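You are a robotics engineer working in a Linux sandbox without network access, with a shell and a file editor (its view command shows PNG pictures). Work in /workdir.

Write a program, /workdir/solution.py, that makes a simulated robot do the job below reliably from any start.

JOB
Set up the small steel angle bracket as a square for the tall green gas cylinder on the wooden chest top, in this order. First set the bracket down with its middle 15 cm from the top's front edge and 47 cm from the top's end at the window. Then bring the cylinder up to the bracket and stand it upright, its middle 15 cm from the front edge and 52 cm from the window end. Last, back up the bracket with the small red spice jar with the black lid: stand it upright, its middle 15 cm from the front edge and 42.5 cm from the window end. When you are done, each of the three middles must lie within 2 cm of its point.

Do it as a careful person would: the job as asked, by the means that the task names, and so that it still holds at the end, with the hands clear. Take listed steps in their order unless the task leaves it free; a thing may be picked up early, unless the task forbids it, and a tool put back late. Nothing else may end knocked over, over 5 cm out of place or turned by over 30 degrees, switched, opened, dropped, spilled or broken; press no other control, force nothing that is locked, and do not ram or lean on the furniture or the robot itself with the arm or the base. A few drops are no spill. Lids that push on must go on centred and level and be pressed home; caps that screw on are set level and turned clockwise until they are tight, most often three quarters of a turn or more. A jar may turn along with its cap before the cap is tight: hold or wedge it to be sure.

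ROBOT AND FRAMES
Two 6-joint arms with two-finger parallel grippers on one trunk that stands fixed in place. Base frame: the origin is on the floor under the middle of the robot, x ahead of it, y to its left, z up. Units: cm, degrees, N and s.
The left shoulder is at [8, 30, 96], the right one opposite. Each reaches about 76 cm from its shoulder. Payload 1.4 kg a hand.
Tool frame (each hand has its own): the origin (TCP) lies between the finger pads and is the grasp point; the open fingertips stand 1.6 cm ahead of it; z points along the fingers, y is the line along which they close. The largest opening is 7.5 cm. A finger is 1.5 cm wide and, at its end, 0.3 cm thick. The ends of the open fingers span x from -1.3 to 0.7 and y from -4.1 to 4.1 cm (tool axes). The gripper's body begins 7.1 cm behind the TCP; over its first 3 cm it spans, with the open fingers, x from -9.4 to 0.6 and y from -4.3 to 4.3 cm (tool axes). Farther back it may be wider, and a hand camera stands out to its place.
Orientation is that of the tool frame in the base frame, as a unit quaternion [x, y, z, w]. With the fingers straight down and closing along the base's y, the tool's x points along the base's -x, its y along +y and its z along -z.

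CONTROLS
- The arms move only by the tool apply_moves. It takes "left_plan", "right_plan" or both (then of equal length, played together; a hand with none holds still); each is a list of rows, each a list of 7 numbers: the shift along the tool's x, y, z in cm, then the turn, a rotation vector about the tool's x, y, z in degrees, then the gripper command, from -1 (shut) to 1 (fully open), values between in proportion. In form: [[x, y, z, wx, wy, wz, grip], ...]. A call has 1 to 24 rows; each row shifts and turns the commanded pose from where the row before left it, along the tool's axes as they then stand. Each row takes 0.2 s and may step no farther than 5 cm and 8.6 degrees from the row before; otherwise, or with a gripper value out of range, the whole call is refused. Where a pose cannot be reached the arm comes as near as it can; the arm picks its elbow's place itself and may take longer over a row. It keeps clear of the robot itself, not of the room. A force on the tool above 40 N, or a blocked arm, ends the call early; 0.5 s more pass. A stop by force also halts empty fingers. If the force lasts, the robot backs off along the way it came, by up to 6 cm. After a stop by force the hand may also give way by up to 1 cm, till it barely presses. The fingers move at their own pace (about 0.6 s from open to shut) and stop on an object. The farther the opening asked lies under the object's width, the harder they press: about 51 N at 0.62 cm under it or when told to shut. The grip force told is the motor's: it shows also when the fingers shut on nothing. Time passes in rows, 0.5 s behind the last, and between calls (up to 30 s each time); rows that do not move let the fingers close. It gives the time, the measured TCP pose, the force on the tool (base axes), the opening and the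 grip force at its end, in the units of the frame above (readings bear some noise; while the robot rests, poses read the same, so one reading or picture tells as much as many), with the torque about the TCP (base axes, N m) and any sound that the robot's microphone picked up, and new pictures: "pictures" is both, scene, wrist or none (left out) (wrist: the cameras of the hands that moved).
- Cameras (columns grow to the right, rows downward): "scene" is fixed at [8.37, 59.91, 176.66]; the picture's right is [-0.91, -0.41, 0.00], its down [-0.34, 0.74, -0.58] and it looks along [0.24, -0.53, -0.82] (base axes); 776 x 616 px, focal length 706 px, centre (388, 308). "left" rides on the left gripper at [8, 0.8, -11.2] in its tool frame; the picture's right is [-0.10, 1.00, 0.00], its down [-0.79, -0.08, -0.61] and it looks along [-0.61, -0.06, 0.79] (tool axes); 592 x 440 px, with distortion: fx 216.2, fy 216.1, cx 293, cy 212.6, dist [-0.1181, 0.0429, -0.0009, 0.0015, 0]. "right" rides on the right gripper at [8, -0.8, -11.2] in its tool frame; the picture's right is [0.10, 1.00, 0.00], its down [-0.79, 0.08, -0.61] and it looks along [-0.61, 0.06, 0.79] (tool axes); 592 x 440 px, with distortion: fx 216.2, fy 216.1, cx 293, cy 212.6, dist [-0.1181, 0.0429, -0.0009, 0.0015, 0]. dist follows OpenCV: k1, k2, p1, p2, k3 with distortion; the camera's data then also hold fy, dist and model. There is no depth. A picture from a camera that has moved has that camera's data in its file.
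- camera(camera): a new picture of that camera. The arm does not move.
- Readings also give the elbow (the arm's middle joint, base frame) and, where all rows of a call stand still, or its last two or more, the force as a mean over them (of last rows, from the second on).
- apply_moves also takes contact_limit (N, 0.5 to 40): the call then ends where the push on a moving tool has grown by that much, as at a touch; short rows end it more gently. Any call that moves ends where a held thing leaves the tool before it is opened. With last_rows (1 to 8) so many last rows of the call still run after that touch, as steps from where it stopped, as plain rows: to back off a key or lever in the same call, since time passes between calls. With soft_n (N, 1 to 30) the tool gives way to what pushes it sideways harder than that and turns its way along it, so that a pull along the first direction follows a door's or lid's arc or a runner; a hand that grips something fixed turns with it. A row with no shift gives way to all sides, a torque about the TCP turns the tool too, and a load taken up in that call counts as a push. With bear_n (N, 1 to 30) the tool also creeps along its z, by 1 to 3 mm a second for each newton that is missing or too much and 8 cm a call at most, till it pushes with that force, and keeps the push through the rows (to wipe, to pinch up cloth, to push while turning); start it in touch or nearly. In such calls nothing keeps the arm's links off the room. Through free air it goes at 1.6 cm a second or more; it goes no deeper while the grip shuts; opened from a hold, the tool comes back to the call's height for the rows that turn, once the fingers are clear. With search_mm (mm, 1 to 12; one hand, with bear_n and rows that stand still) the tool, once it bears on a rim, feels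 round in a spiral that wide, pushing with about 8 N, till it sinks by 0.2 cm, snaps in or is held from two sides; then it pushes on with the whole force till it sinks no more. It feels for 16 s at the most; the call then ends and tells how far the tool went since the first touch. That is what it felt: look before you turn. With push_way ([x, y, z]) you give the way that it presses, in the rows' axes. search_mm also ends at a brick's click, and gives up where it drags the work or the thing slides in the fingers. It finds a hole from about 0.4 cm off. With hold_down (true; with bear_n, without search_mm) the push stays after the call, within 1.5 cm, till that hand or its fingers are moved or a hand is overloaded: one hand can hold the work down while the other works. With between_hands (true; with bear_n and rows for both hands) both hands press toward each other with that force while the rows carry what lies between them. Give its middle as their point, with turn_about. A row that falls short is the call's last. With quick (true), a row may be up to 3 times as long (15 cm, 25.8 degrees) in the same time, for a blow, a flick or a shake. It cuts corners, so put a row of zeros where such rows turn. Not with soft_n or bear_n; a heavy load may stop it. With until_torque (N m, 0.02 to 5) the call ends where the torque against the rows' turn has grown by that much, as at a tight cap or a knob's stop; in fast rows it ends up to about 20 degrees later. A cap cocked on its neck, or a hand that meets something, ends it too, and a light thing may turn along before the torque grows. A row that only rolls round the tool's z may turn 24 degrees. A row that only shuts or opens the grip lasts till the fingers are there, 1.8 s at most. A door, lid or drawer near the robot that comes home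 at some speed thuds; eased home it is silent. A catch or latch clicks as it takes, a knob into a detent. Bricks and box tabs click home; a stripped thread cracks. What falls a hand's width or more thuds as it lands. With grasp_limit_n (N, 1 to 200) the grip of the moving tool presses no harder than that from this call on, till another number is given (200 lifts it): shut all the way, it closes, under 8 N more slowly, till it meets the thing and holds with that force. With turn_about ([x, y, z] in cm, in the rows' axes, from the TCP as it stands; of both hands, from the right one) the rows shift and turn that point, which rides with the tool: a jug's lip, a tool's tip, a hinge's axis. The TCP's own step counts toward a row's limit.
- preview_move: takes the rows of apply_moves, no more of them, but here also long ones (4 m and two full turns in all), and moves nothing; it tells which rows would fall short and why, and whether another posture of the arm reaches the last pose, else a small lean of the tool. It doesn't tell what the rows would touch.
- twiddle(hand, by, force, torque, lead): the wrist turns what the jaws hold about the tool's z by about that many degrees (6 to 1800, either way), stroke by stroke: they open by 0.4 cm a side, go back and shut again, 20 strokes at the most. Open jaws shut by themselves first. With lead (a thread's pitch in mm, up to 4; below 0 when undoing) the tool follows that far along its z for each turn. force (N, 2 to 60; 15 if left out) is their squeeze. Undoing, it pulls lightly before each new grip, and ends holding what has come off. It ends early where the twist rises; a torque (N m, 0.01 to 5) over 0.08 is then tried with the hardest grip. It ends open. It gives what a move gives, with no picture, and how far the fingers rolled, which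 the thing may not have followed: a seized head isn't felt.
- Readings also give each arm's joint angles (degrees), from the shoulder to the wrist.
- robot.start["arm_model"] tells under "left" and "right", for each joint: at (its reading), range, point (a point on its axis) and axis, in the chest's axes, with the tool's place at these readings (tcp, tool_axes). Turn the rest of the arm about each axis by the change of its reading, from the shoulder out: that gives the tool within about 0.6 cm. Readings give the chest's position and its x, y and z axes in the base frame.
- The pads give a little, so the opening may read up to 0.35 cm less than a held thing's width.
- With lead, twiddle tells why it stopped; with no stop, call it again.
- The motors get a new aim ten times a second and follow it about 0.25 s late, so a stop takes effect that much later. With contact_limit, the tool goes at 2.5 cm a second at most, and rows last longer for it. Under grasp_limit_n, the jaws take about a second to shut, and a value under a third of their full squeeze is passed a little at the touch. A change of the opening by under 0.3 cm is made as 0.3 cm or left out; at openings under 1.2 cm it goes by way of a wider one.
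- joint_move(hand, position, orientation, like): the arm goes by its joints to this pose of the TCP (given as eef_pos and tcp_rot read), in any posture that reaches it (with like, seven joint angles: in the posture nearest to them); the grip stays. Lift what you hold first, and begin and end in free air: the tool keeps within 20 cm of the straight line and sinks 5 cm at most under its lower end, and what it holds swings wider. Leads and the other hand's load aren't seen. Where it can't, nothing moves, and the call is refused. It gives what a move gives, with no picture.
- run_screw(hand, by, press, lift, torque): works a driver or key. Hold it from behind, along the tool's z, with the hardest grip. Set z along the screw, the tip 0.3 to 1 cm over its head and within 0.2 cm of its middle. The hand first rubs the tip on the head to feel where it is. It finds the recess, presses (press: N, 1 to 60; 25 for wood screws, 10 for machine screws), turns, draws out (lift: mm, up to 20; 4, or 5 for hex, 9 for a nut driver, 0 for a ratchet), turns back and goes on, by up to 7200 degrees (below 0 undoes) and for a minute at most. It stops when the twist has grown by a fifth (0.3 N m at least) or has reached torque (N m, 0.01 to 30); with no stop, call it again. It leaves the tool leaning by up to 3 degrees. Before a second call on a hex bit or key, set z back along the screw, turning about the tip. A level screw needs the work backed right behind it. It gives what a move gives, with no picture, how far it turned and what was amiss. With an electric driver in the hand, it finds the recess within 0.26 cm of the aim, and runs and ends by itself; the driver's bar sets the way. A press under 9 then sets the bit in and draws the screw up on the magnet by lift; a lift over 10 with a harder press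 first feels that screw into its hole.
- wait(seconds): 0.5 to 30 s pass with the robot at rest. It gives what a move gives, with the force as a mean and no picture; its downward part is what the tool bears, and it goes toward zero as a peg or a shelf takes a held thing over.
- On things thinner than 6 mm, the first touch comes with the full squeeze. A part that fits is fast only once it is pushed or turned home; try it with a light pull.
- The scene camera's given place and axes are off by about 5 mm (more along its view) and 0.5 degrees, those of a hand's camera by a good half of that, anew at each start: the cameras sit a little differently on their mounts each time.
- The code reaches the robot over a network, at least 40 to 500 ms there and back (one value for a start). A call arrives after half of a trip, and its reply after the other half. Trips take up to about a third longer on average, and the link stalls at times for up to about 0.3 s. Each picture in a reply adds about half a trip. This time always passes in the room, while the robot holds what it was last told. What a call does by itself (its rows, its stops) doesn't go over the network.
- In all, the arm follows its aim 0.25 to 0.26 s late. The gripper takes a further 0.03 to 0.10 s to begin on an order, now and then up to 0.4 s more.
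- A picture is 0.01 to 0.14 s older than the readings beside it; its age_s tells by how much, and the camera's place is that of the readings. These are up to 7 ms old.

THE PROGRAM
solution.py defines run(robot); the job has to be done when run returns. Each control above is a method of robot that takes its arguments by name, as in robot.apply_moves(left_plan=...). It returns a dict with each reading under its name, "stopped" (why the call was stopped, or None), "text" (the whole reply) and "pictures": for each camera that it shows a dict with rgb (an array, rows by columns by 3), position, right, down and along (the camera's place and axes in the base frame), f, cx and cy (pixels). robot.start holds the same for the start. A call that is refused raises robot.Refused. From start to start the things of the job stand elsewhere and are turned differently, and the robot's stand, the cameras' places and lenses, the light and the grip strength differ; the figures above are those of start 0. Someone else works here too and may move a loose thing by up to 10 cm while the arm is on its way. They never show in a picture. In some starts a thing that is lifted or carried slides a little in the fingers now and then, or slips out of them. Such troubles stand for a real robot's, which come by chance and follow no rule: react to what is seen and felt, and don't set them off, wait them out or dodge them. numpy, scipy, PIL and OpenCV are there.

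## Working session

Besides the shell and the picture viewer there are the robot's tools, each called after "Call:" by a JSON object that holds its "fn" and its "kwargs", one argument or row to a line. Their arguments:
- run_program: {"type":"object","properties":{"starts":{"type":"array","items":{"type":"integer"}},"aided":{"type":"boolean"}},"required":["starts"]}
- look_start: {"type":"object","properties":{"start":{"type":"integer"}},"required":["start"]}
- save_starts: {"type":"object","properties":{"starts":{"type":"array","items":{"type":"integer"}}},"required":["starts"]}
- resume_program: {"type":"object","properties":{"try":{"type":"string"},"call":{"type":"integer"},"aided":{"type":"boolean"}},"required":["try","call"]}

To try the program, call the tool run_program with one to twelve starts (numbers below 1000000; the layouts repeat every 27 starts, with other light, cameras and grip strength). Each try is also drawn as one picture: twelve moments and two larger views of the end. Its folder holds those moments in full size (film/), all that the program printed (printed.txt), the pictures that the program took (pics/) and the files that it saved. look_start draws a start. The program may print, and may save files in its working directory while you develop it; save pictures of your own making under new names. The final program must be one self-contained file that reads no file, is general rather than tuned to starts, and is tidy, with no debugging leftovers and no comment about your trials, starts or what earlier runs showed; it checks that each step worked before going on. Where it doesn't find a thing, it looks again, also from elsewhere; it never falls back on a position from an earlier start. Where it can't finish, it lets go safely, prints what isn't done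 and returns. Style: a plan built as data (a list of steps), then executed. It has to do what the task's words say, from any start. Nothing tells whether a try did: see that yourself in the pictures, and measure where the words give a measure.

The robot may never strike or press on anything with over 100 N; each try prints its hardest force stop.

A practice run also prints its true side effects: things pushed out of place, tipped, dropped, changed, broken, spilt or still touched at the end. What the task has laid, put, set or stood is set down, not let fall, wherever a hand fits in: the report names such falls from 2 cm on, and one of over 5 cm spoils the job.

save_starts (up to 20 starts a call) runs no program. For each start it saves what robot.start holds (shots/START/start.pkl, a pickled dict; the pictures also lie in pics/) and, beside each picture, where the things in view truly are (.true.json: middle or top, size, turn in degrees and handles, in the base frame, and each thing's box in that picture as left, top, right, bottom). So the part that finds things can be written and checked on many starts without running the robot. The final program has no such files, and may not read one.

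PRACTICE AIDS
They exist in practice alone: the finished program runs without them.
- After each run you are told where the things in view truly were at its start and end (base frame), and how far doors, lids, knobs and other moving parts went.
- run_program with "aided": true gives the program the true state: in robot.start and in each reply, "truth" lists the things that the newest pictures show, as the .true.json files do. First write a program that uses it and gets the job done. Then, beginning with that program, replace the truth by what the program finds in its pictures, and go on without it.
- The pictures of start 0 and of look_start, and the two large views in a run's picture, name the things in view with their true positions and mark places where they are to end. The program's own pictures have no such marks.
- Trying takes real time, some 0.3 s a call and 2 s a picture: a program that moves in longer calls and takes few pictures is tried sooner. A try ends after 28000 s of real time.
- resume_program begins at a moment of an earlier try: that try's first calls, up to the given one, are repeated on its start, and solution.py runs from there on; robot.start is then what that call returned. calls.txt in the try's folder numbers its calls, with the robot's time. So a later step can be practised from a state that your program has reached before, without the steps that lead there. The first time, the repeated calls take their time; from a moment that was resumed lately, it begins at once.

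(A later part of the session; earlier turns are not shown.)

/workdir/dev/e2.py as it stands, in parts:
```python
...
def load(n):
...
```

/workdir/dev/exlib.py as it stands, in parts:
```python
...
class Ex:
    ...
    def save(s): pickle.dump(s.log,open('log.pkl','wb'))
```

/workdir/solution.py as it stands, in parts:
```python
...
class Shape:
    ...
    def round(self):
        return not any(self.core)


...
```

View /workdir/runs/026_start3027/film.png

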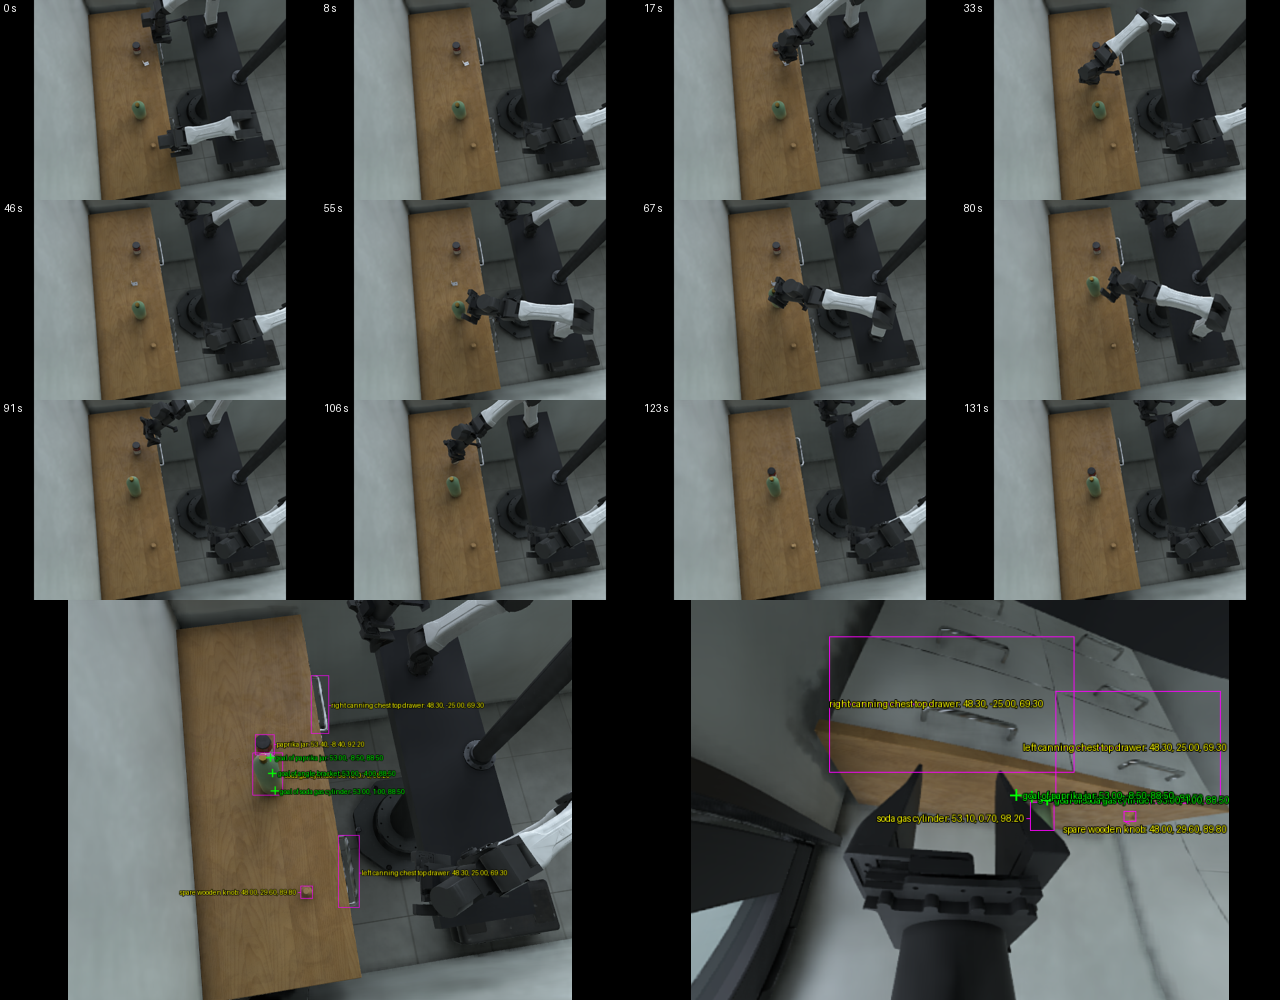

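View /workdir/runs/025_start3020/film.png

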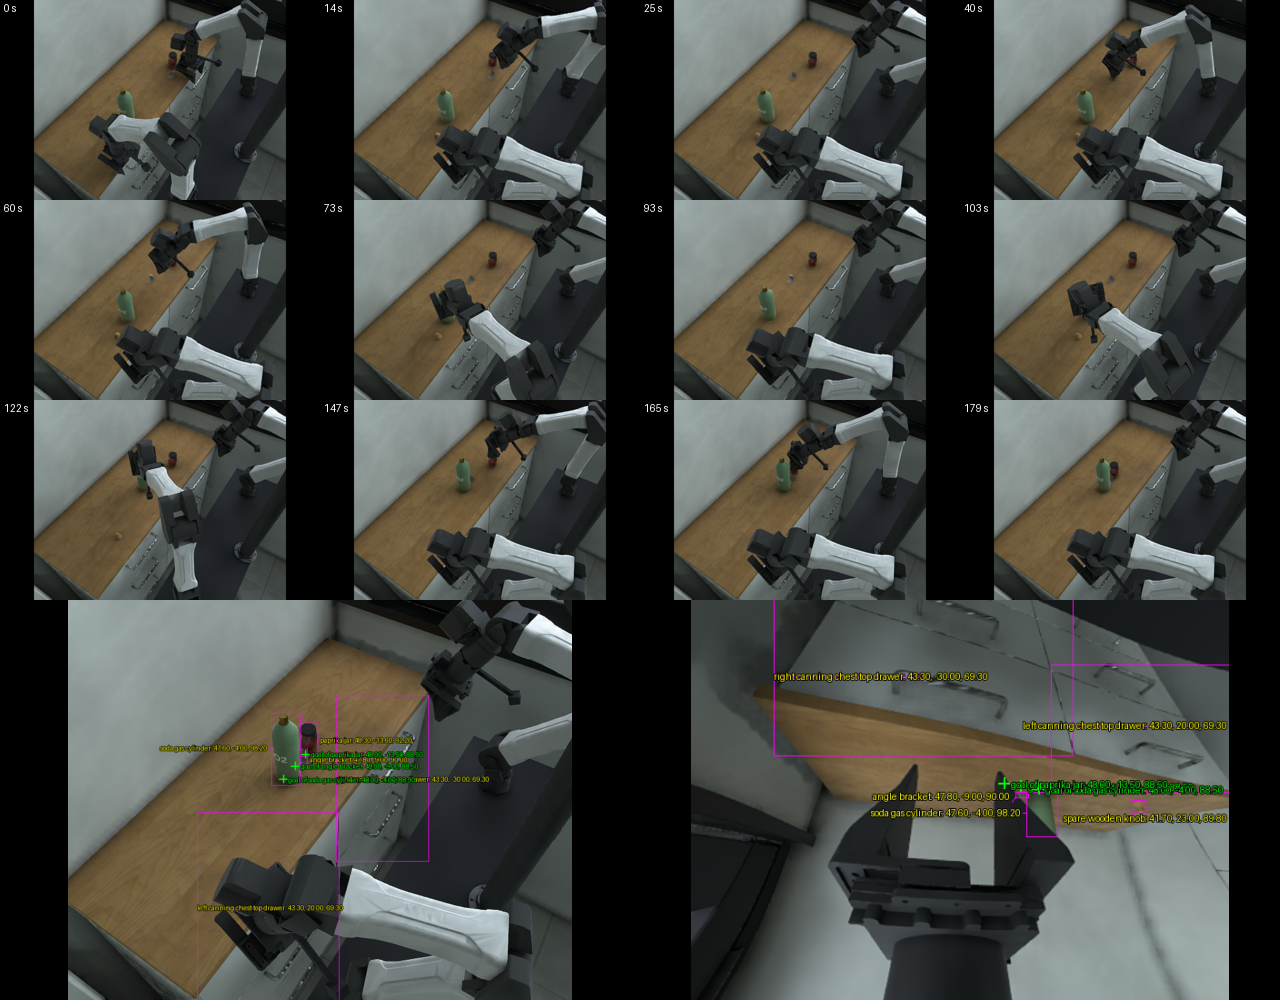

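```bash
cd /workdir/runs; ls 026_start3027/pics/*.png | tail -12; echo; grep -v "s apply_moves$" 025_start3020/calls.txt; ls 025_start3020/pics/*left.png | tr '\n' ' '; echo; cat 02[456]_*/printed.txt | sort | uniq -c; md5sum ../solution.py 02[456]_*/solution.py | cut -d' ' -f1 | uniq -c
```

```text
026_start3027/pics/064_scene.png
026_start3027/pics/066_right.png
026_start3027/pics/066_scene.png
026_start3027/pics/068_right.png
026_start3027/pics/068_scene.png
026_start3027/pics/070_right.png
026_start3027/pics/070_scene.png
026_start3027/pics/076_left.png
026_start3027/pics/076_right.png
026_start3027/pics/076_scene.png
026_start3027/pics/078_right.png
026_start3027/pics/078_scene.png

025_start3020/pics/000_left.png 025_start3020/pics/006_left.png 025_start3020/pics/007_left.png 025_start3020/pics/017_left.png 025_start3020/pics/040_left.png 025_start3020/pics/044_left.png 025_start3020/pics/046_left.png 025_start3020/pics/048_left.png 025_start3020/pics/051_left.png 025_start3020/pics/059_left.png 025_start3020/pics/063_left.png 025_start3020/pics/065_left.png 025_start3020/pics/067_left.png 025_start3020/pics/070_left.png 025_start3020/pics/072_left.png 025_start3020/pics/074_left.png 025_start3020/pics/076_left.png 025_start3020/pics/082_left.png 025_start3020/pics/104_left.png 
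     27 Done: the bracket, the cylinder and the jar stand at their points.
      5 Trying again: the angle bracket is not where it was.
      1 Trying again: the left hand was stopped: stopped in row 7 (left hand): the held thing left the tool; the commanded pose is now the measured one.
      1 Trying again: the spice jar is not where it was.
     28 da99502967f8706d97510dbb773d9b16
```

```bash
cd /workdir/dev; cat common.py | head -30; cat ../runs/026_start3027/pics/078_right.json; echo; python - <<'E'
from PIL import Image
a=Image.open('/workdir/runs/026_start3027/pics/078_right.png').convert('RGB')
a.resize((1184,880),Image.LANCZOS).save('/tmp/a.png')
E
```

```text
import json,pickle,os,sys
import numpy as np, cv2
def load(s):
    d=pickle.load(open(f'/workdir/shots/{s}/start.pkl','rb'))
    T={}
    for c in ('scene','left','right'):
        for t in json.load(open(f'/workdir/shots/{s}/pics/000_{c}.true.json'))['things']: T.setdefault(t['name'],t)
    return d,T
def project(p,P):
    P=np.asarray(P,float)-p['position']
    x=P@p['right'];y=P@p['down'];z=P@p['along']
    x=x/z;y=y/z
    if 'dist' in p:
        k1,k2,p1,p2,k3=p['dist'];r2=x*x+y*y
        rad=1+k1*r2+k2*r2**2+k3*r2**3
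        x,y=x*rad+2*p1*x*y+p2*(r2+2*x*x),y*rad+p1*(r2+2*y*y)+2*p2*x*y
    return np.stack([p['f']*x+p['cx'],p.get('fy',p['f'])*y+p['cy']],-1)
def rectify(p,x0,x1,y0,y1,z,ppc):
    xs=x1-np.arange(int((x1-x0)*ppc))/ppc; ys=y1-np.arange(int((y1-y0)*ppc))/ppc
    X,Y=np.meshgrid(xs,ys,indexing='ij')
    uv=project(p,np.stack([X,Y,np.full_like(X,z)],-1)).astype(np.float32)
    return cv2.remap(p['rgb'],uv[...,0],uv[...,1],cv2.INTER_CUBIC)
def ring(c,r,z,n=48):
    a=np.linspace(0,2*np.pi,n); return np.c_[c[0]+r*np.cos(a),c[1]+r*np.sin(a),np.full(n,z)]
def seg(a,b,n=60): return np.linspace(a,b,n)
def true_curves(T):
    C=[]
    cx,cy,z=T['canning chest top']['top']
    P=[[cx-17,cy-51,z],[cx-17,cy+51,z],[cx+20,cy+51,z],[cx+20,cy-51,z]]
    for i in range(4): C.append(seg(P[i],P[(i+1)%4],200))
{"position": [27.78, -14.64, 105.48], "right": [-0.2825, 0.9583, -0.0421], "down": [0.0835, 0.0684, 0.9941], "along": [0.9556, 0.2774, -0.0993], "f": 216.2, "cx": 293.0, "cy": 212.6, "fy": 216.1, "dist": [-0.1181, 0.0429, -0.0009, 0.0015, 0], "model": "radial", "age_s": 0.043}
```

View /tmp/a.png

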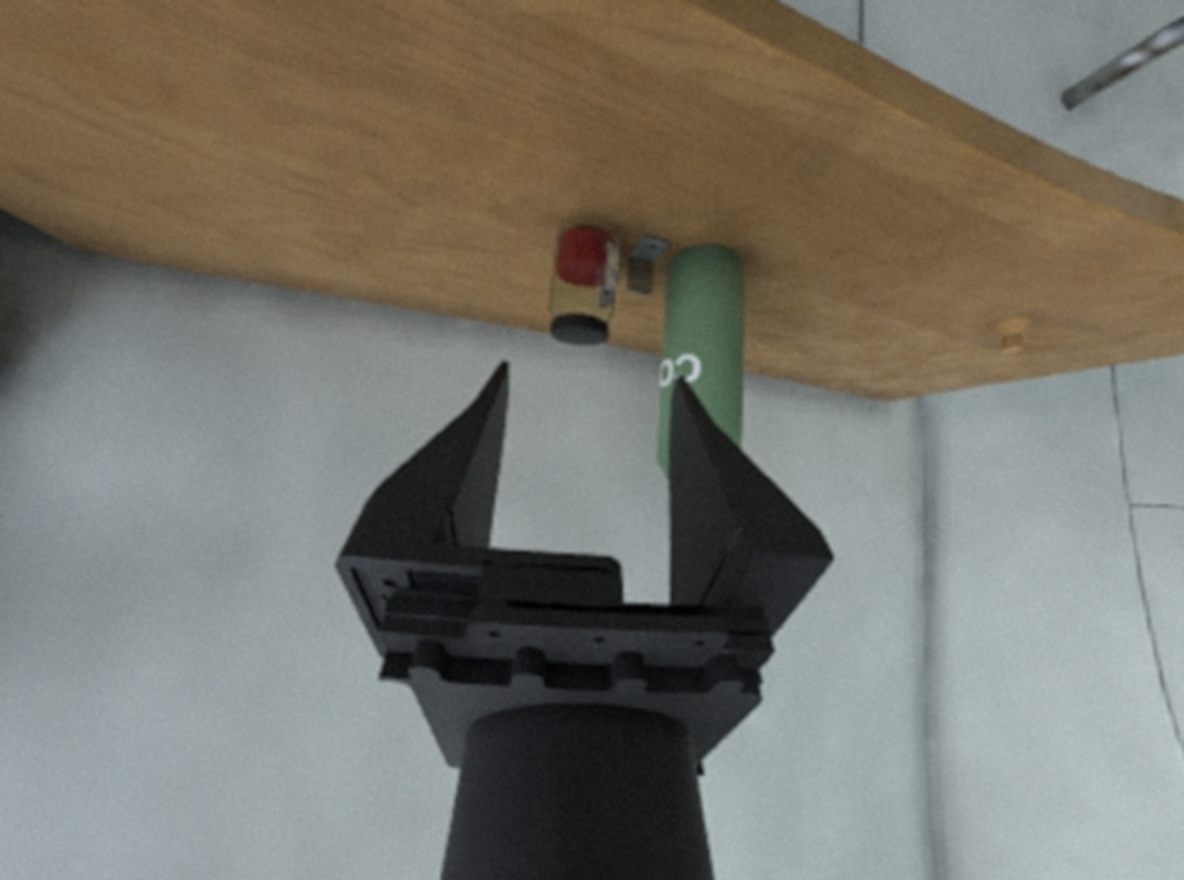

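```bash
cd /workdir; python - <<'E'
import json,numpy as np,cv2
p=json.load(open('runs/026_start3027/pics/078_right.json'))
K=np.array([[p['f'],0,p['cx']],[0,p['fy'],p['cy']],[0,0,1]]); A=np.c_[p['right'],p['down'],p['along']]; c=np.array(p['position'])
def hit(u,v,z):
    x,y=cv2.undistortPoints(np.array([[[u/2,v/2]]],float),K,np.array(p['dist']))[0,0]
    d=A@[x,y,1]; return (c+d*(z-c[2])/d[2])[:2]
def centre(u,v,r):
    q=hit(u,v,88.6); d=q-c[:2]; return q+r*d/np.linalg.norm(d)
bias=[centre(588,225,2.1)-(53.4,-8.4),centre(708,243,2.7)-(53.1,0.7)]
b=hit(649,248,88.7)-np.mean(bias,0)
print('bias',np.round(bias,2),'bracket',np.round(b,2),'off goal',round(np.linalg.norm(b-(53,-4)),2))
R={3013:((50,0),(47.9,-3.7),(48.1,1.2),(48.4,-8.2)),3014:((60,0),(57.9,-3.9),(58.1,1.5),(58.0,-8.2)),
3015:((50,-5),(47.9,-9.1),(48.0,-3.9),(48.3,-13.2)),3016:((55,-5),(52.7,-8.9),(53.1,-4.4),(53.4,-13.3)),
3017:((55,5),(53.2,1.5),(53.0,6.7),(53.1,-3.1)),3018:((55,0),(53.1,-3.8),(53.2,0.9),(53.1,-8.2)),
3019:((55,5),(52.8,0.6),(53.0,5.8),(53.1,-3.0)),3020:((50,-5),(47.8,-9.0),(47.6,-4.0),(48.3,-13.6)),
3021:((60,-5),(57.9,-8.6),(58.2,-3.7),(58.2,-12.9)),3022:((55,-5),(53.4,-8.8),(53.3,-4.3),(53.4,-13.3)),
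3023:((55,0),(53.3,-3.7),(53.2,1.0),(53.3,-8.4)),3024:((50,0),(47.9,-3.9),(48.1,1.6),(48.3,-8.3)),
3025:((55,0),(52.8,-3.8),(53.0,1.1),(53.3,-8.3)),3026:((50,5),(47.9,1.0),(48.0,6.0),(48.4,-3.4)),
3027:((55,0),tuple(b),(53.1,0.7),(53.4,-8.4))}
E=[np.linalg.norm(np.array(q)-(np.array(top)-(17,51)+np.array([(15,47),(15,52),(15,42.5)])),axis=1) for top,*q in R.values()]
print('worst bracket/cylinder/jar',np.round(np.max(E,0),2))
E
rm -rf __pycache__; md5sum solution.py
```

```text
bias [[3.46 1.68]
 [3.05 2.45]] bracket [52.8  -4.12] off goal 0.23
worst bracket/cylinder/jar [0.54 0.7  0.63]
da99502967f8706d97510dbb773d9b16  solution.py
```

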